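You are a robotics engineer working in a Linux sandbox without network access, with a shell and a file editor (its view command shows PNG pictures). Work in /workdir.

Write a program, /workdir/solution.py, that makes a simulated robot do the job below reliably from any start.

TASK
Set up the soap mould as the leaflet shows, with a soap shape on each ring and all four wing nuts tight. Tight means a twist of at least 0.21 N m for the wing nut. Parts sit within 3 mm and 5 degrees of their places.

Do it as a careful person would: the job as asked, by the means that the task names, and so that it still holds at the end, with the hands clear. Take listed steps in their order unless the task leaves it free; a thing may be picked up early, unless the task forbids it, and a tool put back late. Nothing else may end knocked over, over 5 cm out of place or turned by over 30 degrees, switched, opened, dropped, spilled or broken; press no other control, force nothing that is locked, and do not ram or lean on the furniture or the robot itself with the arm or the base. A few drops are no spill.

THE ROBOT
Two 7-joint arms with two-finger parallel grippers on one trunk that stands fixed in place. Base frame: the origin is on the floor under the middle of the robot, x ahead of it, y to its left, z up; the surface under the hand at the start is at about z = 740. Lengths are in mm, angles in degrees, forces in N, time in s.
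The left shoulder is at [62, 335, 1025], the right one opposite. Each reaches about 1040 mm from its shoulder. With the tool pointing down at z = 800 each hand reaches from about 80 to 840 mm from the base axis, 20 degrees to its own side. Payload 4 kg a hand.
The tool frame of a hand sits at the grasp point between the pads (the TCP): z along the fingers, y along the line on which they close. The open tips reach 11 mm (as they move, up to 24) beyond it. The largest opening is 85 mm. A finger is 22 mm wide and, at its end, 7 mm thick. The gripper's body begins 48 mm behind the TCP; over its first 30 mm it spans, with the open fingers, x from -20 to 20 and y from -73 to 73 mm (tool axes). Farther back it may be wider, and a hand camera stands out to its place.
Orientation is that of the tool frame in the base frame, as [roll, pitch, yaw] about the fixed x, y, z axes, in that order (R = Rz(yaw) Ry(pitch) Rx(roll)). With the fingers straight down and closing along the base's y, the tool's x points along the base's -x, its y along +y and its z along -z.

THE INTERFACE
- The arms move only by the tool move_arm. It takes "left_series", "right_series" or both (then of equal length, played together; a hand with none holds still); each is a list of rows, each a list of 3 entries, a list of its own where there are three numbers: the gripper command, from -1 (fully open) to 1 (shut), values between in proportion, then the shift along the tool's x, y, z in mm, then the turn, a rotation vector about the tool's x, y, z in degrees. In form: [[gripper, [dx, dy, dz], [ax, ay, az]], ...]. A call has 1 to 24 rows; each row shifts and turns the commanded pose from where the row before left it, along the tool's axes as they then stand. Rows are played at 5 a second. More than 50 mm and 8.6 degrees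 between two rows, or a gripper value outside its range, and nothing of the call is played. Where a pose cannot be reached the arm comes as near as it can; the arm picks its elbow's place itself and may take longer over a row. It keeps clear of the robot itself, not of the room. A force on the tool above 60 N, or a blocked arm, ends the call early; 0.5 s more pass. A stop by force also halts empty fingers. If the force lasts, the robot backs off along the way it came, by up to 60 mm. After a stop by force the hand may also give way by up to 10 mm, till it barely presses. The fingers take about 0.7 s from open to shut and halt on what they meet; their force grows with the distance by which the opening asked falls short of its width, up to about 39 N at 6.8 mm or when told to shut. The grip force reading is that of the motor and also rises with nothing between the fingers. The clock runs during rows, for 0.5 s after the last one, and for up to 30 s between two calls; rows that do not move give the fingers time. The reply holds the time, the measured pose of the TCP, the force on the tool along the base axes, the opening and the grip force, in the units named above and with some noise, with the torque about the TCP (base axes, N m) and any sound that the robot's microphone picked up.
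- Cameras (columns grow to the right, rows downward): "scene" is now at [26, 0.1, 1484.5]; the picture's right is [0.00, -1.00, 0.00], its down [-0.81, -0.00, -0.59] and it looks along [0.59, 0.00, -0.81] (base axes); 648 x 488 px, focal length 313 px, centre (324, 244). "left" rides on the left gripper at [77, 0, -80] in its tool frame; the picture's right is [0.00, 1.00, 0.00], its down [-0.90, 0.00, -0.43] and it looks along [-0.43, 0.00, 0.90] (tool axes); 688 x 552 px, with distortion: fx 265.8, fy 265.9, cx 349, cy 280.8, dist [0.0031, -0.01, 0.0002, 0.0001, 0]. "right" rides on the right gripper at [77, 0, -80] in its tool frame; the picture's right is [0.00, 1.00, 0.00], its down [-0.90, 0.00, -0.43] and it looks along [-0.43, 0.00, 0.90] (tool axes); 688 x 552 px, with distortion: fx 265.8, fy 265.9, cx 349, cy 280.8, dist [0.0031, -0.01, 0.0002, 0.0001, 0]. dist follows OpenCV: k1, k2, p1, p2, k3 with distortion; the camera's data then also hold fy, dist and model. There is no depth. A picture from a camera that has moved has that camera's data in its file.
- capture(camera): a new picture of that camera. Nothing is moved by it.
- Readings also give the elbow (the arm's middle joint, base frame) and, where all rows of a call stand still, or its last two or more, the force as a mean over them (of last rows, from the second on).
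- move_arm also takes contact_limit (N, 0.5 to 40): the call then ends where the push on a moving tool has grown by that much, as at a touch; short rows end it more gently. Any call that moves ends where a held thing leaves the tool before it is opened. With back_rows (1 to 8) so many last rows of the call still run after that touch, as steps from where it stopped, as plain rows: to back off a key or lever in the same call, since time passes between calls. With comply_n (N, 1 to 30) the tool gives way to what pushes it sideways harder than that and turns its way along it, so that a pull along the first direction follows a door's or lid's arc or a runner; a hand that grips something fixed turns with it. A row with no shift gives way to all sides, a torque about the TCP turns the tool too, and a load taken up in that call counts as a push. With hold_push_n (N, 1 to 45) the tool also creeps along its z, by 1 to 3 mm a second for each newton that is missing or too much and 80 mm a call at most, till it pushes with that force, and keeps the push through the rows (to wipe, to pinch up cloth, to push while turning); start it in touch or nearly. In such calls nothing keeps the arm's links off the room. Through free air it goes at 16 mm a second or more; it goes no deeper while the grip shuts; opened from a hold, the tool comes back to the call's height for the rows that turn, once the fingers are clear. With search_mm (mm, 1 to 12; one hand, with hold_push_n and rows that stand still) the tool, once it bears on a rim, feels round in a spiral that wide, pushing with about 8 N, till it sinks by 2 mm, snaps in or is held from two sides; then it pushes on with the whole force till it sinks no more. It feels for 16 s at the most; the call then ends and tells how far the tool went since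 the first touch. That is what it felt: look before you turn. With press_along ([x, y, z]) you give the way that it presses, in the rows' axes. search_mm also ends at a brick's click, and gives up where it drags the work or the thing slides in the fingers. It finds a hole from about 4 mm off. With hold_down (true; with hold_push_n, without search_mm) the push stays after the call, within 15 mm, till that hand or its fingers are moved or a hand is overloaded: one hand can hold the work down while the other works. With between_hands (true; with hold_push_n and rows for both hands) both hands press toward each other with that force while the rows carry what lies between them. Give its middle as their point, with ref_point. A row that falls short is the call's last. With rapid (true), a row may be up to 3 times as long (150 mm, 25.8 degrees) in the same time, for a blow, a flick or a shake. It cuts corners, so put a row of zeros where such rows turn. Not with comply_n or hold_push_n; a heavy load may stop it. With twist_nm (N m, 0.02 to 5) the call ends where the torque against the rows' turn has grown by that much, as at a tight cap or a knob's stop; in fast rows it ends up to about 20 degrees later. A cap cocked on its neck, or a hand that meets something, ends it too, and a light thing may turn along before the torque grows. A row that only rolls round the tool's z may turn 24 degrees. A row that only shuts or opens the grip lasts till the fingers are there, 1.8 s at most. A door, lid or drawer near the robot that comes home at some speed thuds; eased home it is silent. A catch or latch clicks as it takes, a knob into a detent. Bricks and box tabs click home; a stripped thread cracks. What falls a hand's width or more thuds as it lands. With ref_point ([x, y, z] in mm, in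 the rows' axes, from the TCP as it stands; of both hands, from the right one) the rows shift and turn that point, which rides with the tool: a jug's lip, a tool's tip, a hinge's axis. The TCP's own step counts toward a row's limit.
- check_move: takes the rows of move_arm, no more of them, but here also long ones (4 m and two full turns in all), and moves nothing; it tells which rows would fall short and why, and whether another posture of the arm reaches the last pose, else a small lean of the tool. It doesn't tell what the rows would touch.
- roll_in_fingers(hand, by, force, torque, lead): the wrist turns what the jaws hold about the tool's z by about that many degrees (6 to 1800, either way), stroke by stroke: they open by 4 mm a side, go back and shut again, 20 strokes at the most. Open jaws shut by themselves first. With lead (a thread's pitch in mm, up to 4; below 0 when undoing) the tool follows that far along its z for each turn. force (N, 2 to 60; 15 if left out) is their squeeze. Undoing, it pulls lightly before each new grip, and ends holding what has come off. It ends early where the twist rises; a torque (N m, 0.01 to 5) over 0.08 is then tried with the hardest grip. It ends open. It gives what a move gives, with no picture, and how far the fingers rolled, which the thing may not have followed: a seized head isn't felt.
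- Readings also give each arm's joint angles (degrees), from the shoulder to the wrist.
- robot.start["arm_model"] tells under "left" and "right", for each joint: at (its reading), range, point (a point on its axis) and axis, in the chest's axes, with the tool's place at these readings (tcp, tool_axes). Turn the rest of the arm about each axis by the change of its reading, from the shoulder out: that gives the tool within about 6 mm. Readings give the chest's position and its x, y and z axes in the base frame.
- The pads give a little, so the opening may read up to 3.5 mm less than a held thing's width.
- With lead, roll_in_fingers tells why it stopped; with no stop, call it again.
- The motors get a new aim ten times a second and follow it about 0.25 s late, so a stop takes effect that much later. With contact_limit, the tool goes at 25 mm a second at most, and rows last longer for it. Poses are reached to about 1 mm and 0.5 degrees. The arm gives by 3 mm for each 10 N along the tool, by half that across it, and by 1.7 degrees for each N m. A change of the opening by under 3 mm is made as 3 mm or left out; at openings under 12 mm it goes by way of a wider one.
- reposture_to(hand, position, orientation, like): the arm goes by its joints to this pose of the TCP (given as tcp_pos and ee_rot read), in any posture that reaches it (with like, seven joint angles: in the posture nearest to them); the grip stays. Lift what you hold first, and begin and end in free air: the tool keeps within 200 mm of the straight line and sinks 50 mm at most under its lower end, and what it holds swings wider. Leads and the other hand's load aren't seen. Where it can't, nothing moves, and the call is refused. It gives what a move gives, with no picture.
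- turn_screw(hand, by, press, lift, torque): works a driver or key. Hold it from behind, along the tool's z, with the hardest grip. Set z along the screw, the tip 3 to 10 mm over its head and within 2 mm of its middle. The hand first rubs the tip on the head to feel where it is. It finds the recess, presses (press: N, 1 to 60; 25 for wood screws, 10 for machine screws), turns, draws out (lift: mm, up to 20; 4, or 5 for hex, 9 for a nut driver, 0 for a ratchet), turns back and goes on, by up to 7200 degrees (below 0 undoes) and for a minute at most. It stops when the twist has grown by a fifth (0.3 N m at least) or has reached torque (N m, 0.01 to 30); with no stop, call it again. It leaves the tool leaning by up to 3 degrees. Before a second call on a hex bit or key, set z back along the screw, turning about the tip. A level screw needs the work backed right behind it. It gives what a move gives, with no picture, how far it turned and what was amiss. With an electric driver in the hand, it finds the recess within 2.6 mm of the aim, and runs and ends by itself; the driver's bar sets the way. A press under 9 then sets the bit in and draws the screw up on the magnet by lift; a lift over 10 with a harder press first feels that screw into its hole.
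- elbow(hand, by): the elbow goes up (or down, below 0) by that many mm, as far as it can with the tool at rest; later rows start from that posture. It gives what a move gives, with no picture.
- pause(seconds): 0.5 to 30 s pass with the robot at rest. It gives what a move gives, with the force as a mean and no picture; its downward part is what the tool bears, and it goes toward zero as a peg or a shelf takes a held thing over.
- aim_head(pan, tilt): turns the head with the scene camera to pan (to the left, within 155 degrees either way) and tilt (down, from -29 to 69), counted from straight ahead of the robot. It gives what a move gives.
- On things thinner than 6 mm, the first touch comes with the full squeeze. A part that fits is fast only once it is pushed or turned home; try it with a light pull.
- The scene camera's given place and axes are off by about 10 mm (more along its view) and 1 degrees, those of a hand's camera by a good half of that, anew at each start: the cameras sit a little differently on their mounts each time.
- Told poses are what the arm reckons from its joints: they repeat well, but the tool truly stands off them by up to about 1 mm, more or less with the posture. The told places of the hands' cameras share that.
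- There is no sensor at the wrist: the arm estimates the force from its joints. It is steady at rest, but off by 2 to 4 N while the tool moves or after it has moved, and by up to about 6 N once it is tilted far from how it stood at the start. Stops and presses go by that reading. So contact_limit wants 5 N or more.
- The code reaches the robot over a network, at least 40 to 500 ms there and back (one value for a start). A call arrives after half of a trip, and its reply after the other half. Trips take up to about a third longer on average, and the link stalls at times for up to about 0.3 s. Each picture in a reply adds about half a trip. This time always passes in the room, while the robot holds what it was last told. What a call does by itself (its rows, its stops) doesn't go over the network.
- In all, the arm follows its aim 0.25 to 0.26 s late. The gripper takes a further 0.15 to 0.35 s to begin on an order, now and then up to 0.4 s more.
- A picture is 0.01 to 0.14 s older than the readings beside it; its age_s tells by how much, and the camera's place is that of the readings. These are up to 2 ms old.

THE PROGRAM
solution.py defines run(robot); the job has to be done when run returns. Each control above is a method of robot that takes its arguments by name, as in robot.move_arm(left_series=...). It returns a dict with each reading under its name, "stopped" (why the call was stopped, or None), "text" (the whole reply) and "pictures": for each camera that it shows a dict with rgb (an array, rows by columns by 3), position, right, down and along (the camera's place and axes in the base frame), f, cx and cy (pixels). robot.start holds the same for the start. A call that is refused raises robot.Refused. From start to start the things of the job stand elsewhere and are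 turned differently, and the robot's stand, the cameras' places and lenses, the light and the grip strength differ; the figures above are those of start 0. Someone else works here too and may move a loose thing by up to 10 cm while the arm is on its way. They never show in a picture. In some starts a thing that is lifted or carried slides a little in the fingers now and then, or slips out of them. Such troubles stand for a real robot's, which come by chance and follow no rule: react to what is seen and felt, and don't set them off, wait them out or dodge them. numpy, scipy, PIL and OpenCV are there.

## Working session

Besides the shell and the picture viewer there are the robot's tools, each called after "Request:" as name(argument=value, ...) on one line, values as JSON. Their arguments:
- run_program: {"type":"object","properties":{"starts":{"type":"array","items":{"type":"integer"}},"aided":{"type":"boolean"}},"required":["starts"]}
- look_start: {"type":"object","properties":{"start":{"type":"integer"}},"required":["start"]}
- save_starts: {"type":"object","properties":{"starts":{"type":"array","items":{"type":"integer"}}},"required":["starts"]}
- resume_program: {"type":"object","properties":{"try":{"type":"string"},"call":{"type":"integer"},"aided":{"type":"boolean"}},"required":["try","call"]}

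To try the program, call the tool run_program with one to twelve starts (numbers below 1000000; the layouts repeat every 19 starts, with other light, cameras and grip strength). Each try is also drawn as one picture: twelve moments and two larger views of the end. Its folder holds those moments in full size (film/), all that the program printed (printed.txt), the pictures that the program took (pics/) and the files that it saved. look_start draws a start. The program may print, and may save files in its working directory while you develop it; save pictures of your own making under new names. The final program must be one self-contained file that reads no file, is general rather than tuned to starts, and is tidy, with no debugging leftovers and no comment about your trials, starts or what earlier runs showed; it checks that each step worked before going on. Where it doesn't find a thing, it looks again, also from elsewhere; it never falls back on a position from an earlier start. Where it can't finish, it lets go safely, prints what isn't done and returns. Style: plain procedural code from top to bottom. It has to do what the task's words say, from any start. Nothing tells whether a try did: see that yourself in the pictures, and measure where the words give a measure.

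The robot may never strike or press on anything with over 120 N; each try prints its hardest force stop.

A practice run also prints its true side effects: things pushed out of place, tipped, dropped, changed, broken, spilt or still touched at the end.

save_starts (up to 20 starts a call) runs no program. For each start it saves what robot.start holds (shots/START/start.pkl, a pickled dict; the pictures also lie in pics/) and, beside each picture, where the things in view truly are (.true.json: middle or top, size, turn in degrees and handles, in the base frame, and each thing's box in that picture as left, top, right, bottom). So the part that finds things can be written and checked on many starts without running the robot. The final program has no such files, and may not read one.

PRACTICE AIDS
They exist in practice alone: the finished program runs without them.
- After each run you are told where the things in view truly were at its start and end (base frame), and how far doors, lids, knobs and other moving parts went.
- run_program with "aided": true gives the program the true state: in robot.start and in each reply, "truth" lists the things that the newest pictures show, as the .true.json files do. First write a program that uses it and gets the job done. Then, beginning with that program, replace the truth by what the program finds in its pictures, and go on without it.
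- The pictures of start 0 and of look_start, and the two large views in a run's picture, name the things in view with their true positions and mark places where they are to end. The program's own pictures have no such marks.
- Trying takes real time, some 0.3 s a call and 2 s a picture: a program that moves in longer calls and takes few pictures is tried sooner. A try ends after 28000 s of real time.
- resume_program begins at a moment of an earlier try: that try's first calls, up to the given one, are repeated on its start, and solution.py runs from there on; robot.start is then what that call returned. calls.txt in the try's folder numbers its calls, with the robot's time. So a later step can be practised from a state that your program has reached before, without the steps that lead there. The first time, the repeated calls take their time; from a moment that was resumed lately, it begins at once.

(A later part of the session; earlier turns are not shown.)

View /workdir/runs/033_start228/film.png

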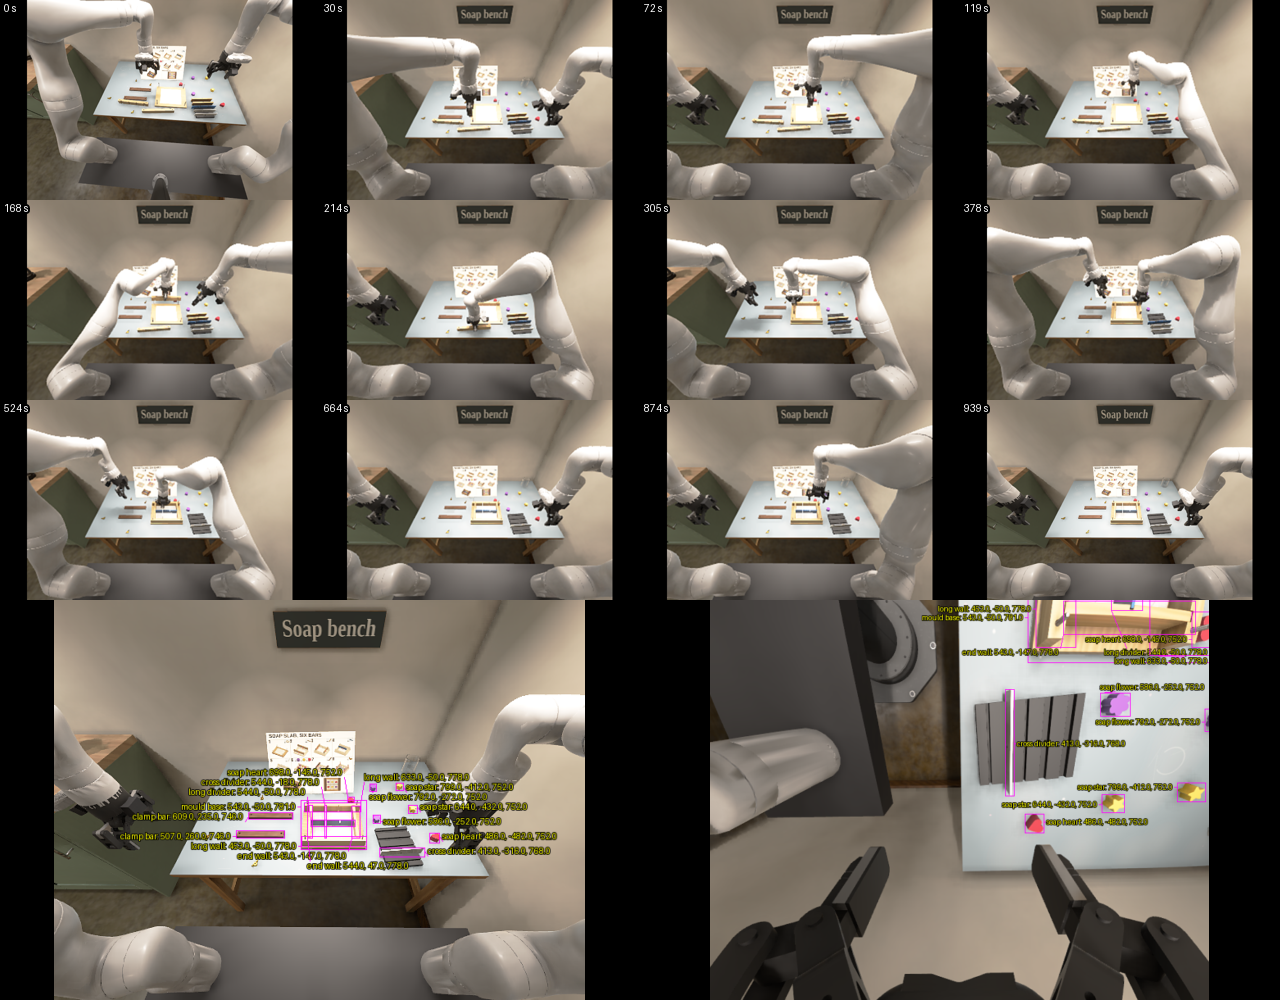

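```bash
cd /workdir; cut -c1-200 runs/033_start228/calls.txt | sed -n 215,345p
```

```text
215 416.5 s capture
216 418.6 s move_arm
217 419.9 s pause
218 420.2 s capture
219 421.4 s move_arm
220 424.2 s move_arm
221 425.6 s move_arm
222 426.9 s move_arm
223 429.9 s move_arm
224 433.5 s move_arm
225 434.8 s pause
226 435.3 s capture
227 436.8 s pause
228 437.0 s capture
229 440.4 s move_arm
230 441.7 s pause
231 441.9 s capture
232 443.4 s pause
233 443.7 s capture
234 445.1 s move_arm
235 446.1 s move_arm
236 447.1 s move_arm
237 448.2 s move_arm
238 449.2 s move_arm
239 450.1 s move_arm
240 451.5 s move_arm
241 457.1 s move_arm
242 460.7 s move_arm
243 462.0 s pause
244 462.4 s capture
245 463.9 s pause
246 464.2 s capture
247 466.4 s move_arm
248 468.3 s move_arm
249 470.3 s move_arm
250 471.6 s pause
251 471.9 s capture
252 475.6 s move_arm
253 481.2 s move_arm
254 482.4 s move_arm
255 483.7 s pause
256 483.9 s capture
257 486.5 s move_arm
258 487.8 s pause
259 488.1 s capture
260 489.2 s move_arm
261 492.0 s move_arm
262 493.6 s move_arm
263 495.0 s move_arm
264 498.8 s move_arm
265 502.4 s move_arm
266 503.7 s pause
267 504.0 s capture
268 505.5 s pause
269 505.8 s capture
270 509.2 s move_arm
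271 510.4 s pause
272 510.8 s capture
273 512.3 s pause
274 512.6 s capture
275 514.2 s move_arm
276 515.4 s move_arm
277 516.4 s move_arm
278 517.4 s move_arm
279 518.8 s move_arm
280 524.4 s move_arm
281 528.0 s move_arm
282 529.2 s pause
283 529.5 s capture
284 531.0 s pause
285 531.2 s capture
286 533.4 s move_arm
287 535.6 s move_arm
288 537.6 s move_arm
289 538.8 s pause
290 539.1 s capture
291 543.9 s move_arm
292 546.6 s move_arm
293 547.9 s pause
294 548.3 s capture
295 550.7 s move_arm
296 552.0 s pause
297 552.4 s capture
298 554.8 s move_arm
299 556.1 s pause
300 556.4 s capture
301 559.0 s move_arm
302 560.3 s pause
303 560.6 s capture
304 561.8 s move_arm
305 564.4 s move_arm
306 565.8 s move_arm
307 567.4 s move_arm
308 569.4 s move_arm
309 571.4 s move_arm
310 574.7 s move_arm
311 578.1 s move_arm
312 579.4 s pause
313 579.7 s capture
314 581.4 s move_arm
315 582.7 s pause
316 583.0 s capture
317 586.0 s move_arm
318 588.7 s move_arm
319 590.0 s pause
320 590.2 s capture
321 593.6 s move_arm
322 594.9 s pause
323 595.2 s capture
324 598.5 s move_arm
325 599.8 s pause
326 600.1 s capture
327 603.3 s move_arm
328 604.5 s pause
329 604.8 s capture
330 631.1 s move_arm
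331 633.1 s move_arm
332 634.3 s pause
333 634.6 s capture
334 637.6 s move_arm
335 639.0 s pause
336 639.2 s capture
337 641.4 s move_arm
338 642.6 s pause
339 642.9 s capture
340 664.5 s move_arm
341 667.3 s move_arm
342 668.5 s pause
343 668.8 s capture
344 670.4 s move_arm
345 671.6 s pause
```

```bash
cd /workdir; cat src/f_handle.py src/z_run.py
```

```text
# ---------------------------------------------------------------- taking and setting parts

# How far from and how high over a plate the other hand's camera may watch it, and with what lean.
WATCH_POSTS = ((350, 240, -15), (370, 240, -28), (420, 220, -12), (450, 220, -15))


def sink(robot, hand, body, goal, height):
    """Lowers the held part to this height over its goal, or till it meets something. Tells its height then."""
    start, home = arms[hand]['tool'], (goal @ inverse(body['held']))[2, 3]
    move(robot, hand, raised(start, home + height - start[2, 3]), 2.5, contact_limit=8)
    print('      lowered to %.1f' % (arms[hand]['tool'][2, 3] - home), arms[hand]['force'])  # dev
    return arms[hand]['tool'][2, 3] - home


def release(robot, hand):
    arms[hand]['load'] = None
    if arms[hand]['grip'] == 1:
        set_grip(robot, hand, arms[hand]['width'] + 7)
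    move(robot, hand, raised(arms[hand]['tool'], np.clip(CARRY + 60 - arms[hand]['tool'][2, 3], 0, HOVER)), 15)
    set_grip(robot, hand, 85)


def line_up(robot, hand, body, goal):
    """Brings the held part's underside to this pose. The joints stick against small turns, so
    a tilt is left as it is, and a turn is made by way of a larger one."""
    for _ in range(6):
        now = arms[hand]['tool'] @ body['held']
        shift, turn = goal[:3, 3] - now[:3, 3], np.degrees(twist_between(now, goal)[5])
        askew = abs(np.radians(turn)) * size_of(body['kind']) > 0.28
        if not askew and np.hypot(*shift[:2]) < 0.4 and abs(shift[2]) < 1.5:
            break
        shift[:2] *= 0.7
        turns = (np.sign(turn) * -1.0, 0.7 * turn) if askew else (0,)
        follow(robot, hand, [twisted(now, np.r_[shift, 0, 0, np.radians(by)]) @ inverse(body['held']) for by in turns])
    print('      line up', _, shift.round(2), round(turn, 2))  # dev


def watch(robot, hand, target):
    """Posts this hand's camera to see an upright plate from the side. False if there is no room."""
    busy = arms[OTHER[hand]]
    other_arm, options = footprint(OTHER[hand], busy['joints'], busy['tool']), []
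    for direction, (reach, height, lean) in product(range(0, 360, 15), WATCH_POSTS):
        broadside = abs(np.sin(np.radians(direction - yaw_of(target))))
        pose = with_camera_at(apply(frame(target[:3, 3], direction), (reach, 0, height)), direction, lean)
        off_trunk = pose[0, 3] > (230 if abs(pose[1, 3]) < 330 else 150)
        if broadside > 0.45 and SIDE[hand] * (pose[1, 3] - target[1, 3]) > 0 and off_trunk:
            score = ease(hand, pose, 85, things, other_arm)
            if score > 25:
                options.append((score + 15 * broadside - 0.3 * max(0, reach - 370), pose))
    if options:
        arms[hand]['parked'] = False
        if not glide(robot, hand, way_to(hand, max(options, key=lambda option: option[0])[1])):
            return True
        print('      WATCH FAILED')  # dev
    park(robot, hand)
    return False


def side_view(robot, hand, held):
    """A picture from the watching hand, its pose set right by the mould in it; none unless mould and part show."""
    view, seen = look(robot, hand), [dict(t) for t in mould()]
    sweep([view], seen, [held], 5, 1)
    support = fit([view], seen, [held], (5, 5, 2, 0.2, 0.2, 3))
    print('      side view %.2f' % support, twist_between(all_of('base')[0]['pose'], seen[0]['pose'])[:3].round(1))  # dev
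    view['pose'] = all_of('base')[0]['pose'] @ inverse(seen[0]['pose']) @ view['pose']
    return [view] if support > 0.45 and trace(view, [held], others(held), 1) else []


def measure_in_hand(views, body):
    """Updates how the part sits in the fingers, and tells how well it is seen there. The hand's own
    camera, whose view comes first, tells little of its height and tilt."""
    tool, results = views[0]['tool'], []
    trials = [(0, 0, (1, 1, 0, 0, 0, 1) if len(views) == 1 else (3, 1, 3, 0, 3, 1))]
    if len(views) > 1 or body['kind'] not in RACKED:
        trials += [(shift, turn, (3, 1, 3, 0, 3, 1)) for shift, turn in ((8, 6), (14, 22), (24, 8))]
    rolls = (0, 8, -8, 14, -14) if body['kind'] == 'wing nut' else (0,)     # a round hub can roll between the pads
    for (shift, turn, slack), roll in product(trials, rolls):
        seen = thing(body['kind'], tool @ body['held'] @ frame(yaw=roll))
        if shift:
            sweep(views[-1:], [seen], others(body), shift, turn, tool[:, [2, 0, 1, 3]])
        fit(views, [seen], others(body), slack, (5, 3, 2, 1.5, 1.5), tool)
        support = np.mean([fit([view], [dict(seen)], others(body), np.zeros(6), (1.5,)) for view in views])
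        doubt = 0.06 * (shift > 0) + 0.08 * (roll != 0) + 0.005 * apart(seen['pose'], tool @ body['held'])
        results.append((support - doubt, seen))
    print('      trials', [round(float(r[0]), 2) for r in results])  # dev
    support, seen = max(results, key=lambda result: result[0])
    body.update(pose=seen['pose'], held=inverse(tool) @ seen['pose'])
    return support


def take(robot, body, grip):
    """Grips and lifts the part. False if it is found to lie otherwise than the grip was chosen for."""
    hand, hold, kind = grip['hand'], grip['hold'], body['kind']
    travel(robot, hand, raised(body['pose'] @ hold, HOVER))
    if not has_fallen(body):
        support, seen = measure(kind, body['pose'], [look(robot, hand)], others(body))
        report('hover', support, seen)  # dev
        if support < 0.5:
            raise Trouble('the %s is not where it was' % kind)
        change, body['pose'] = distance(body['pose'], seen['pose'], 60), seen['pose']
        if change > 8:
            return False
    arms[hand]['grip'], above = grip_for(grip['width'] + SPARE), grip['depth'] + 14
    check(move(robot, hand, raised(body['pose'] @ hold, above), 15))
    support = fit([look(robot, hand)], [body], others(body), (1, 1, 0, 0, 0, 1))
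    report('near', support, body)  # dev
    if support < 0.45:
        raise Trouble('the %s is not where it was' % kind)
    move(robot, hand, raised(body['pose'] @ hold, above - 6))
    move(robot, hand, body['pose'] @ hold, 4, contact_limit=8)
    if distance(arms[hand]['tool'], body['pose'] @ hold, 0) > 3:
        raise Trouble('the fingers met something beside the %s' % kind)
    opening = arms[hand]['width']
    set_grip(robot, hand, 0)
    print('      width', arms[hand]['width'], round(grip['width'], 1))  # dev
    if abs(arms[hand]['width'] - grip['width']) > grip['tolerance']:
        set_grip(robot, hand, opening)
        raise Trouble('the %s is not square in the fingers' % kind)
    body.update(held=inverse(hold), taken_from=body['pose'])
    arms[hand]['load'] = body
    if move(robot, hand, raised(arms[hand]['tool'], 20), 7):
        raise Trouble('the %s did not come up' % kind)
    return True


def set_down(robot, hand, body, spot):
    travel(robot, hand, raised(spot @ inverse(body['held']), 50))
    line_up(robot, hand, body, raised(spot, 40))
    sink(robot, hand, body, spot, -6)
    release(robot, hand)
    body['pose'] = spot


def hand_over(robot, body, second):
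    """Passes a plate that one hand holds by its edges to the other, which takes it by its faces."""
    taker, giver = second['hand'], OTHER[second['hand']]
    travel(robot, giver, second['meeting'] @ inverse(body['held']))
    body['pose'] = arms[giver]['tool'] @ body['held']
    arms[taker].update(parked=False, grip=grip_for(second['width'] + MEETING_SPARE))
    check(glide(robot, taker, way_to(taker, backed(body['pose'] @ second['hold'], MEETING_WAY))))
    support = fit([look(robot, hand) for hand in HANDS], [body], [], ANYHOW, (20, 12, 8, 5, 3, 2, 1.5))
    report('meeting', support, body)  # dev
    if support < 0.4:
        raise Trouble('the %s is not to be seen in the fingers' % body['kind'])
    tool, opening = body['pose'] @ second['hold'], arms[taker]['width']
    check(move(robot, taker, backed(tool, 50), 15))
    stopped = move(robot, taker, tool, 4, contact_limit=8)
    if not stopped:
        set_grip(robot, taker, 0)
    print('      taker', stopped, arms[taker]['width'], arms[taker]['force'], arms[giver]['force'])  # dev
    taken = not stopped and 2 < arms[taker]['width'] < second['width'] + 6
    leaver = giver if taken else taker
    set_grip(robot, leaver, 70 if taken else opening)
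    move(robot, leaver, backed(arms[leaver]['tool'], MEETING_WAY), 15)
    set_grip(robot, leaver, 85)
    if not taken:
        raise Trouble('the %s cannot be handed over' % body['kind'])
    body.update(held=inverse(second['hold']), taken_from=second['goal'])
    arms[giver]['load'], arms[taker]['load'] = None, body


def relay(robot, body, grip):
    """Brings the held part to a free spot, and sees how it lies there."""
    set_down(robot, grip['hand'], body, grip['goal'])
    forget(body)
    take_stock(robot, body['kind'], middle_of(body)[:2])


def drag(robot, body):
    """Presses the shut fingers on a part that cannot be gripped, drags it into the open and sees how it lies there."""
    hand, tool, shift = choose_drag(body)
    print('DRAG', body['kind'], hand, shift.round())  # dev
    arms[hand]['grip'] = grip_for(0)
    travel(robot, hand, raised(tool, 40))
    move(robot, hand, raised(tool, -15), 2.5, contact_limit=6)
    move(robot, hand, raised(arms[hand]['tool'], -2))
    move(robot, hand, shifted(arms[hand]['tool'], shift), 4, contact_limit=15)
    move(robot, hand, raised(arms[hand]['tool'], 20), 7)
    release(robot, hand)
    forget(body)
    take_stock(robot, body['kind'], (middle_of(body) + shift)[:2])


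def see_held(robot, hand, body, watched):
    """Measures the mould and the held part in fresh pictures."""
    view = look(robot, hand)
    before = body['held']  # dev
    body['pose'] = view['tool'] @ body['held']
    seen = fit([view], mould(), [body], ON_MOULD)
    if seen < 0.45:
        raise Trouble('the mould is not where it was')
    held = measure_in_hand([view] + (side_view(robot, OTHER[hand], body) if watched else []), body)
    slid = twist_between(before, body['held'])  # dev
    print('      held %.2f mould %.2f slid' % (held, seen), slid[:3].round(1), np.degrees(slid[3:]).round(1))  # dev
    report('      ', held, body)  # dev
    if held < 0.4:
        raise Trouble('the %s is not to be seen in the fingers' % body['kind'])
    return view


def aim(robot, hand, body, anchor, place, height, watched):
    """Brings the held part level and this high over its place, as the cameras see it."""
    for _ in range(6):
        view = see_held(robot, hand, body, watched)
        if anchor['kind'] == 'stud':
            was = anchor['pose']  # dev
            fit([view], [anchor], [body], (1.5, 1.5, 0, 0, 0, 0))
            print('      stud', twist_between(was, anchor['pose'])[:2].round(1))  # dev
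        goal = raised(anchor['pose'] @ place, height)
        error = twist_between(body['pose'], goal)
        print('      off', error[:3].round(1), np.degrees(error[3:]).round(1))  # dev
        if np.linalg.norm(error[:3]) < 4 and np.linalg.norm(error[3:5]) * max(size_of(body['kind']), 55) < 3:
            return
        if move(robot, hand, goal @ inverse(body['held']), 5, contact_limit=10):
            check(move(robot, hand, raised(arms[hand]['tool'], 10)))
    raise Trouble('the %s cannot be held still over its place' % body['kind'])


def wiggle(robot, hand, size):
    """Sinks slowly while swaying along and across the part, so that an end that has caught slips in."""
    start = arms[hand]['tool']
    phases = np.linspace(0, 2 * np.pi, 25)[1:]
    shifts = np.c_[0.8 * size * np.sin(2 * phases), size * np.sin(3 * phases), -phases]
    poses = [shifted(start, shift) for shift in apply(frame(yaw=yaw_of(start)), shifts)]
    stopped = follow(robot, hand, poses, contact_limit=12)
    if stopped:
        move(robot, hand, raised(start, arms[hand]['tool'][2, 3] - start[2, 3] + 1))
    print('      wiggle', size, (arms[hand]['tool'][:3, 3] - start[:3, 3]).round(1), bool(stopped), arms[hand]['force'])  # dev


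def feel_home(robot, hand, body, goal, entry):
    """Lowers the held part to its place. False if it stays caught on the way."""
    line_up(robot, hand, body, raised(goal, entry + 5))
    if body['kind'] in SOAPS:
        return sink(robot, hand, body, goal, -3) < 20
    for height, size in ((entry - 2, 1.5), (-3, 1.5), (-3, 2.2), (-3, 3)):
        if sink(robot, hand, body, goal, height) < 5:
            return True
        wiggle(robot, hand, size)
    return sink(robot, hand, body, goal, -3) < 5


def feel_onto_stud(robot, hand, nut, goal, entry):
    """Taps the held nut on the stud's top till its hole slips over it, and lowers it to the thread."""
    for offset in ((0, 0), (1.3, 0), (-1.3, 0), (0, 1.3), (0, -1.3)):
        line_up(robot, hand, nut, shifted(goal, (*offset, entry + 4)))
        if sink(robot, hand, nut, goal, entry - 4.5) < entry - 2.2:
            start = arms[hand]['tool']
            wiggle(robot, hand, 1)
            return sink(robot, hand, nut, goal, -3) < 3 and apart(start, arms[hand]['tool']) < 2.5
    return False


def misses(body, goal):
    """How far the part, as last measured, is beside its goal, over it at its higher end, and turned."""
    miss = twist_between(goal, body['pose'])
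    print('      miss', body['kind'], miss[:3].round(1), np.degrees(miss[3:]).round(1))  # dev
    return np.array([np.hypot(*miss[:2]), miss[2] + np.hypot(*miss[3:5]) * size_of(body['kind']),
                     0 if body['kind'] == 'wing nut' else np.degrees(abs(miss[5]))])


def see_standing(robot, hand, body, anchor, place):
    """Measures the mould, and the part at the height of its place. Tells how well it is seen there."""
    view = look(robot, hand)
    body['pose'] = anchor['pose'] @ place
    fit([view], mould(), [body], ON_MOULD)
    body['pose'] = anchor['pose'] @ place
    if body['kind'] == 'wing nut':
        body['pose'] = measure('wing nut', body['pose'], [view], mould(), shift=3)[1]['pose']
    elif body['kind'] in SOAPS:
        sweep([view], [body], mould(), 8, 8)
    return fit([view], [body], mould(), (2, 2, 0, 0, 0, 2))


def centre_soap(robot, hand, body, anchor, place):
    """Shifts a held soap that stands on the liner till it is seen in the middle of its ring."""
    for _ in range(4):
        if see_standing(robot, hand, body, anchor, place) < 0.45:
            return False
        if all(misses(body, anchor['pose'] @ place) < (1.1, 1, 2)):
            break
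        body['held'] = inverse(arms[hand]['tool']) @ body['pose']
        move(robot, hand, raised(arms[hand]['tool'], 5))
        line_up(robot, hand, body, raised(anchor['pose'] @ place, 4))
        sink(robot, hand, body, anchor['pose'] @ place, -2.5)
    return True


def went_home(robot, hand, body, anchor, place, entry, watched):
    """One try at bringing the held part down on its place."""
    height, feel = (25, feel_onto_stud) if body['kind'] == 'wing nut' else (5, feel_home)
    aim(robot, hand, body, anchor, place, entry + height, watched)
    if not feel(robot, hand, body, anchor['pose'] @ place, entry):
        return False
    if body['kind'] in SOAPS:
        return centre_soap(robot, hand, body, anchor, place)
    if watched:
        see_held(robot, hand, body, watched)
    return not watched or all(misses(body, anchor['pose'] @ place) < (4, 7, 4))


def put(robot, body, grip, anchor, entry):
    """Sets the held part on its place. entry: how far over that its underside first meets the mould."""
    hand, kind, place = grip['hand'], body['kind'], inverse(anchor['pose']) @ grip['goal']
    high = max(entry + 40, TABLE + STUD_TOP + 35 - grip['goal'][2, 3])
    travel(robot, hand, raised(grip['goal'] @ inverse(body['held']), high))
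    watched = not is_small(kind) and watch(robot, OTHER[hand], raised(grip['goal'], entry + 20))
    for _ in range(3):
        if went_home(robot, hand, body, anchor, place, entry, watched):
            break
        depth = (anchor['pose'] @ place @ inverse(body['held']))[2, 3] + entry + 25 - arms[hand]['tool'][2, 3]
        check(move(robot, hand, raised(arms[hand]['tool'], depth), 6))
    else:
        raise Trouble('the %s does not go home' % kind)
    release(robot, hand)
    if see_standing(robot, hand, body, anchor, place) < 0.45 or any(misses(body, anchor['pose'] @ place) > (2.4, 1, 4)):
        raise Trouble('the %s has not stayed in its place' % kind)
    body.update(placed=True, place=inverse(all_of('base')[0]['pose']) @ anchor['pose'] @ place)
    if kind != 'wing nut':
        body['pose'] = anchor['pose'] @ place


def free_hands(robot):
    """Puts back what a hand holds, notes where it has lost something, and draws the hands up."""
    for hand in HANDS:
        body = arms[hand]['load']
        if body and arms[hand]['width'] < 2:
            body['pose'] = arms[hand]['tool'] @ body['held']
            forget(body)
        if body and arms[hand]['width'] >= 2:
            set_down(robot, hand, body, body['taken_from'])
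        elif arms[hand]['grip'] > -1:
            release(robot, hand)


def recover(robot, kind, body):
    """Frees the hands, and finds the mould and the part again."""
    for _ in range(2):
        with suppress(Trouble):
            free_hands(robot)
    find_mould_anew(robot)
    pose = body['pose'] if body else last_seen.get(kind, all_of('base')[0]['pose'])
    take_stock(robot, kind, pose[:2, 3])


def set_part(robot, kind, anchor, place, entry):
    """Sets a part of this kind on a place given in the anchor's frame."""
    turns = range(0, 360, 45 if kind == 'wing nut' else PARTS[kind]['period'])
    for _ in range(10):
        body = None
        try:
            goals = [anchor['pose'] @ place @ frame(yaw=turn) for turn in turns]
            at_hand = [t for t in loose(kind) if has_fallen(t) or t['pose'][2, 3] > TABLE + RACK + 4] or loose(kind)
            if not at_hand:
                raise Trouble('no %s is to be seen' % kind)
            options = [(grip, t) for t in at_hand for grip in [choose_grip(t, goals)] if grip]
            relays = [] if options else [(grip, t) for t in at_hand for grip in [choose_relay(t, goals)] if grip]
            if not options + relays:
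                body = at_hand[0]
                drag(robot, body)
                continue
            grip, body = max(options + relays, key=lambda option: option[0]['score'])
            print(kind, grip['hand'], round(grip['score']), 'RELAY' if relays else '', 'HANDOVER' * ('second' in grip))  # dev
            if not take(robot, body, grip):
                continue
            direct = grip if options else None
            if 'second' in grip:
                grip = grip['second']
                hand_over(robot, body, grip)
                direct = kind.endswith('divider') and best_grip([[grip]], goals, others(body))
            if direct:
                return put(robot, body, direct, anchor, entry)
            relay(robot, body, grip)
        except Trouble as trouble:
            print('Trying again: %s.' % trouble)
            recover(robot, kind, body)
    raise Trouble('the %s cannot be set' % kind)


# ---------------------------------------------------------------- the job


def inspect(robot):
    """Looks the mould over from two sides. What is not in its place counts as loose again."""
    base = all_of('base')[0]
    find_mould_anew(robot)
    hand = 'left' if base['pose'][1, 3] > 0 else 'right'
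    views = [look_from(robot, hand, apply(base['pose'], (aside, 30, 250))) for aside in (45, -45)]
    fit(views, mould(), [], ON_MOULD)
    for body in [t for t in all_of(*KIT) if t['placed'] and t['kind'] != 'wing nut']:
        seen = thing(body['kind'], base['pose'] @ body['place'])
        support = fit(views, [seen], others(body), (2, 2, 0, 0, 0, 2))
        print('      inspect %.2f' % support)  # dev
        if support < 0.35 or any(misses(seen, base['pose'] @ body['place']) > (2.8, 1, 4.7)):
            body['placed'] = False


def set_soaps(robot, plan):
    """Sets a soap on each ring that lacks one, till the mould is seen to be right."""
    base = all_of('base')[0]
    for _ in range(3):
        for kind, place in plan:
            if not any(t['placed'] and apart(t['place'], place) < 5 for t in all_of(kind)):
                set_part(robot, kind, base, place, 45)
        inspect(robot)
        if not loose(*SOAPS):
            return


def assemble(robot):
    survey(robot)
    plan = read_leaflet(robot)
    base = all_of('base')[0]
    for y, yaw in ((-90, 0), (90, 180)):
        set_part(robot, 'long wall', base, frame((0, y, FLOOR), yaw), STUD_TOP - FLOOR)
    for x, yaw in ((97, 90), (-97, -90)):
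        set_part(robot, 'end wall', base, frame((x, 0, FLOOR), yaw), 40)
    set_part(robot, 'long divider', base, frame((0, 0, LINER)), 40)
    for x in (31, -31):
        set_part(robot, 'cross divider', base, frame((x, 0, LINER), 90), 40)
    set_soaps(robot, plan)
    for x in (112, -112):
        set_part(robot, 'clamp bar', base, frame((x, 0, RIM), 90), STUD_TOP - RIM)
    things.extend(thing('stud', base['pose'] @ frame((x, y, CLAMP_TOP)), placed=True) for x, y in STUDS)
    for stud in all_of('stud'):
        set_part(robot, 'wing nut', stud, frame((0, 0, THREAD - CLAMP_TOP)), STUD_TOP - THREAD)
    for nut in all_of('wing nut'):
        tighten(robot, nut)
    set_soaps(robot, plan)


def left_undone():
    unset = {kind: count - sum(t['placed'] for t in all_of(kind)) for kind, count in KIT.items()}
    slack = KIT['wing nut'] - sum('tight' in nut for nut in all_of('wing nut'))
    return ['%d x %s to set' % (count, kind) for kind, count in unset.items() if count] + (
        ['%d x wing nut to tighten' % slack] if slack else [])


def run(robot):
    try:
        wake(robot)
        assemble(robot)
    except (Trouble, robot.Refused) as trouble:
        print('Giving up: %s.' % trouble)
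    with suppress(Trouble, robot.Refused):
        free_hands(robot)
    for hand in HANDS:
        with suppress(Trouble, robot.Refused):
            park(robot, hand)
    undone = left_undone()
    print('Not done: %s.' % ', '.join(undone) if undone else 'Done: the mould is set up and its nuts are tight.')
```

```bash
cd /workdir; cat src/d_survey.py
```

```text
# ---------------------------------------------------------------- getting to know the table

KIT = {'long wall': 2, 'clamp bar': 2, 'long divider': 1, 'end wall': 2, 'cross divider': 2,
       'heart': 2, 'flower': 2, 'star': 2, 'wing nut': 4}
WHOLE_TABLE = ((530, 0), (370, 720))
PLAN, PLAN_SCALE = np.array([101.4, 45.2]), 0.324    # where on the leaflet its plan is, and how large
# Two rounds of looks over the table for each hand: the camera's x and y, its azimuth and its lean.
TOURS = {'left': ([(400, 580, 90, 5), (450, 330, 90, 5), (380, 130, 90, 0)],
                  [(600, 560, 60, 5), (600, 300, 0, 0), (330, 330, 140, 5)]),
         'right': ([(380, -230, 90, -15), (450, -200, 90, 5), (450, 20, 90, 5)],
                   [(600, -250, 60, -10), (600, -60, 0, 0), (350, -200, 140, 5)])}
CAMERA = np.array([77.0, 0, -80])


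def wake(robot):
    start = robot.start
    chest = frame(start['chest position'])
    chest[:3, :3] = np.array(start['chest axes']).T
    things.clear()
    last_seen.clear()
    for hand in HANDS:
        model = start['arm_model'][hand]
        arms[hand] = dict(model=model, chest=chest, shoulder=apply(chest, model['point'][1]), grip=-1.0,
                          calibrated=False, parked=True, load=None)
    note(start)
    room['wall'] = min(arms['right']['shoulder'][1] - 105, start['right_elbow'][1] - 65)
    for hand in HANDS:
        arms[hand]['mount'] = inverse(arms[hand]['tool']) @ camera_pose(start['pictures'][hand])
    for hand in HANDS[::-1]:
        straighten(robot, hand, rest_pose(hand))


def with_camera_at(position, azimuth, lean=0.0):
    pose = tool_frame(STILL, azimuth, lean)
    return shifted(pose, position - apply(pose, CAMERA))


def look_from(robot, hand, position, azimuth=90.0, lean=5.0):
    """A picture with the camera at this position, or as near to it as the arm easily gets."""
    pose = with_camera_at(position, azimuth, lean)
    for _ in range(15):
        if posture(hand, pose)[1] > 5:
            break
        pull = np.array([450 - pose[0, 3], SIDE[hand] * 200 - pose[1, 3], 0])
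        pose = shifted(pose, 20 * pull / max(np.linalg.norm(pull), 20))
    travel(robot, hand, pose)
    return look(robot, hand)


def look_over_table(robot, hand, tour):
    return [look_from(robot, hand, (x, y, TABLE + 370), azimuth, lean) for x, y, azimuth, lean in TOURS[hand][tour]]


def look_around(robot, centre):
    hand = 'left' if centre[1] > 0 else 'right'
    spots = [np.clip(centre + (aside, 30), (350, -230), (670, 600)) for aside in (50, -50)]
    return [look_from(robot, hand, (*spot, TABLE + 350)) for spot in spots]


def look_from_all_sides(robot, centre):
    hand, spot = 'left' if centre[1] > 0 else 'right', (*centre, TABLE)
    views = []
    for azimuth in bearing(hand, tool_frame(spot, 0)) + np.array([130, 45, -45, -130]):
        position = np.clip(apply(frame(spot, azimuth), (130, 0, 320)), (280, -270, 0), (720, 650, 2000))
        views.append(look_from(robot, hand, position, azimuth, 0))
    return views


def find_leaflet(robot):
    """The place at which a leaning sheet is brightest against what lies around it."""
    for pan, tilt in ((0, 48), (12, 42), (-12, 42)):
        note(robot.aim_head(pan=pan, tilt=tilt))
        view = look_from_head(robot)
        bright = np.log(cv2.GaussianBlur(view['rgb'].min(2), (0, 0), 1.0) + 6)
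        rims = [rectangle(210 + margin, 148.5 + margin) + (0, 148.5) for margin in (-7, 9)]
        rims = on_sheet([np.linspace(rim, np.roll(rim, -1, 0), 14)[1:-1].reshape(-1, 2) for rim in rims])
        best = (0, (800, 0), 0)
        for step, count, turn in ((10, 36, 3), (2, 6, 0.7)):
            offsets = np.arange(-count, count + 1) * step
            feet = np.stack(np.meshgrid(best[1][0] + offsets, best[1][1] + offsets, TABLE), -1).reshape(-1, 3)
            for yaw in best[2] + turn * np.arange(-10, 11):
                inside, outside = (sample(bright, project(view, feet[:, None] + apply(frame(yaw=yaw), rim)))
                                   for rim in rims)
                scores = (np.clip(inside - outside, -0.3, 0.3) * (outside > 2.5)).mean(1) / 0.3
                best = max(best, (scores.max(), tuple(feet[scores.argmax()]), yaw))
        if best[0] > 0.5:
            return thing('leaflet', frame(*best[1:]))
    raise Trouble('the leaflet is not to be seen')


def measure_leaflet(views, leaflet):
    """Sets right the leaflet's pose, which the head's camera gives only roughly."""
    trials = [thing('leaflet', shifted(leaflet['pose'], shift)) for shift in product((0, 45, -45), (0, 35, -35), [0])]
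    for trial in trials:
        sweep(views, [trial], [], 25, 4)
    leaflet.update(max(trials, key=lambda trial: fit(views, [trial], [], ON_TABLE, (12, 8, 5, 3, 2))))


def find_base(views, centre, span):
    for _, pose in sightings('base', views, others(*mould()), centre, span, 3):
        nearest = min(views, key=lambda view: apart(view['pose'], pose))
        rises = (0,) if arms[nearest['hand']]['calibrated'] else (0, -12, 12)
        for turn in (0, 90):
            support, base = measure('base', pose @ frame(yaw=turn), [nearest], [], 25, rises)
            if support > 0.5:
                return thing('base', raised(base['pose'], TABLE - base['pose'][2, 3]))


def base_from_camera(view, pose):
    """The base's pose in the camera's frame as this picture alone shows it, or None."""
    results = []
    for height in (0, -12, 12):
        body = thing('base', raised(pose, height))
        sweep([view], [body], [], 25, 3)
        results.append((fit([view], [body], [], (10, 10, 10, 3, 3, 3), (12, 8, 8, 5, 3, 2, 1.5)), body))
    support, body = max(results, key=lambda result: result[0])
    print('      base from camera %.2f' % support)  # dev
    return inverse(view['pose']) @ body['pose'] if support > 0.62 else None


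def calibrate(robot, hand, base, views):
    """Adds views of the base from all sides, and finds from them how the camera sits on the hand.
    False if they do not agree."""
    arm, middle = arms[hand], apply(base['pose'], (0, 0, FLOOR))
    for turn, aside, height in ((90, 70, 220), (90, -70, 240), (0, 60, 210), (-90, -50, 230)):
        azimuth = bearing(hand, tool_frame(middle, 0)) + turn
        views.append(look_from(robot, hand, middle + apply(frame(yaw=azimuth), (50, aside, height)), azimuth))
    marks = np.c_[rectangle(130, 100), np.full(4, FLOOR)]
    for least in (2, 3):
        seen = [(view['tool'], base_from_camera(view, base['pose'])) for view in views[-4:]]
        seen = [(tool, apply(pose, marks)) for tool, pose in seen if pose is not None]

        def misfit(x):
            place, mount = apply(frame((x[6], x[7], TABLE), x[8]), marks), twisted(arm['mount'], x[:6])
            errors = [(apply(tool @ mount, points) - place).ravel() for tool, points in seen]
            return np.concatenate(errors + [x[:3] / 50])

        result = least_squares(misfit, np.r_[np.zeros(6), base['pose'][:2, 3], yaw_of(base['pose'])])
        print('      %s camera calibrated to %.2f mm' % (hand, result.fun.std()))  # dev
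        if len(seen) < least or result.fun.std() > 2:
            return False
        base['pose'] = frame((*result.x[6:8], TABLE), result.x[8])
        arm.update(mount=twisted(arm['mount'], result.x[:6]), calibrated=True)
        for view in views:
            view['pose'] = view['tool'] @ arm['mount']
            view['clear'] = clear_of_hand(view)
    return True


def look_and_calibrate(robot, hand):
    """Views of this hand's half of the table and of the base, with the camera calibrated on them."""
    for tour in (0, 1, 0):
        views = look_over_table(robot, hand, tour)
        seen = None if all_of('base') and tour == 0 else find_base(views, *WHOLE_TABLE)
        if seen:
            things[:] = others(*all_of('base')) + [seen]
        if all_of('base') and calibrate(robot, hand, all_of('base')[0], views):
            return views
    raise Trouble('the %s camera does not show the mould base well enough' % hand)


def missing():
    return [kind for kind, count in KIT.items() if len(all_of(kind)) < count]


def is_in_slot(body):
    """Whether a plate stands as in a slot of the rack. The long divider marks where that is."""
    for rack in all_of('rack'):
        offset = inverse(rack['pose']) @ body['pose']
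        return abs(offset[0, 3]) < 15 and abs(offset[1, 3]) < 85 and abs(wrap(yaw_of(offset), 180)) < 8
    return body['kind'] != 'end wall'


def measure_sighting(kind, pose, views):
    """The part that stands here, on the table or in the rack, and how well it fits."""
    support, body = measure(kind, pose, views, things)
    if kind in RACKED:
        racked = measure(kind, raised(pose, RACK), views, things)
        if racked[0] + (0.3 if is_in_slot(racked[1]) else -0.1) > support:
            support, body = racked
    return support * (1 - sunk_into(body, things)), body


def find_missing(views, centre, span, wanted=None):
    """Adds to what is known the missing parts that show in this stretch of the table: all that
    stand on it, and those of the wanted kind however they lie."""
    for kind in missing():
        count, found = KIT[kind] - len(all_of(kind)), []
        for score, pose in sightings(kind, views, things, centre, span, count + 3):
            if score > 0.12 and sum(support > 0.7 for support, _ in found) < count:
                found.append(measure_sighting(kind, pose, views))
                report('found %.2f' % score, *found[-1])  # dev
        if kind == wanted and sum(support > 0.85 for support, _ in found) < count:
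            found += [(support - 0.03, body) for support, body in find_fallen(kind, views, things, centre, span)]
            [report('fallen', *f) for f in found[-1:]]  # dev
        for support, body in sorted(found, key=lambda result: -result[0]):
            if support > 0.55 and kind in missing() and all(sunk_into(body, [t]) < 0.1 for t in all_of(kind)):
                things.append(body)
                if kind == 'long divider' and not all_of('rack'):
                    things.append(thing('rack', raised(body['pose'], -RACK)))


def survey(robot):
    leaflet = find_leaflet(robot)
    things.append(leaflet)
    views = look_and_calibrate(robot, 'left') + look_and_calibrate(robot, 'right')
    measure_leaflet(views, leaflet)
    find_missing(views, *WHOLE_TABLE)
    for rack in all_of('rack'):
        find_missing(views, rack['pose'][:2, 3], (80, 80))
    room['wall'] = min(room['wall'], min(t['pose'][1, 3] for t in things) - 90)
    room['table'] = ConvexHull(np.vstack([outline_at(t['kind'], t['pose']) for t in things])).equations


def find_mould_anew(robot):
    base = all_of('base')[0]
    views = look_around(robot, base['pose'][:2, 3])
    sweep(views, mould(), [], 15, 3)
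    if fit(views, mould(), [], ON_TABLE) < 0.55:
        seen = find_base(views, base['pose'][:2, 3], (150, 150))
        if seen:
            turn = wrap(yaw_of(seen['pose']) - yaw_of(base['pose']), 180)
            move_bodies(mould(), np.r_[seen['pose'][:3, 3] - base['pose'][:3, 3], 0, 0, np.radians(turn)])
        if fit(views, mould(), [], ON_TABLE) < 0.5:
            raise Trouble('the mould is not to be found')


def take_stock(robot, kind, centre):
    """Sets right what is known round this spot, then looks all over while a part of this kind is missing."""
    views = look_from_all_sides(robot, centre)
    for body in loose(*KIT):
        if np.linalg.norm(body['pose'][:2, 3] - centre) < 110 + size_of(body['kind']):
            if has_fallen(body):
                support, seen = fit(views, [body], others(body), ANYHOW), body
            else:
                support, seen = measure(body['kind'], body['pose'], views, others(body))
            report('stock', support, seen)  # dev
            if support < 0.6:
                forget(body)
            body['pose'] = seen['pose']
    find_missing(views, centre, (200, 200), kind)
    for tour, hand in product((0, 1), HANDS):
        if kind in missing():
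            find_missing(look_over_table(robot, hand, tour), *WHOLE_TABLE, kind)


def read_plan(view, sheet):
    """The places of the soaps in the leaflet's plan, or None."""
    xs, ys = np.arange(-150, 150, 1.5), np.arange(-120, 120, 1.5)
    pixels = project(view, apply(sheet, on_sheet(PLAN + PLAN_SCALE * np.dstack(np.meshgrid(xs, ys)))))
    shapes = []
    for kind in SOAPS:
        scene = sample(likeness(view, PARTS[kind]['colour'], 0.6) * view['clear'], pixels).astype(np.float32)
        scores = np.array([cv2.filter2D(scene, -1, stencil(kind, yaw, 1.5)) for yaw in (0, 180)])
        for _ in range(2):
            turned, row, column = np.unravel_index(scores.argmax(), scores.shape)
            if scores.max() < 0.3:
                return None
            shapes.append((kind, xs[column], ys[row], 180 * turned))
            scores[:, np.hypot(*np.meshgrid(xs - xs[column], ys - ys[row])) < 35] = 0
    spots = np.array([shape[1:3] for shape in shapes])
    gaps = np.linalg.norm((spots - spots.mean(0))[:, None] - RINGS, axis=2)
    if gaps.min(0).max() > 20:
        return None
    return [(kind, frame((*RINGS[ring], LINER), yaw)) for (kind, _, _, yaw), ring in zip(shapes, gaps.argmin(1))]


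def read_leaflet(robot):
    sheet = all_of('leaflet')[0]['pose']
    spot = frame(apply(sheet, on_sheet(PLAN)), yaw_of(sheet))
    options = [(hand, with_camera_at(apply(spot, (-back, side * 30, 170)), yaw_of(sheet) + side * 90))
               for back in (90, 130) for hand in HANDS for side in (1, -1)]
    for hand, pose in sorted(options, key=lambda option: -min(posture(*option)[1], 25))[:3]:
        travel(robot, hand, pose)
        plan = read_plan(look(robot, hand), sheet)
        if plan:
            return plan
    raise Trouble('the leaflet cannot be read')
```

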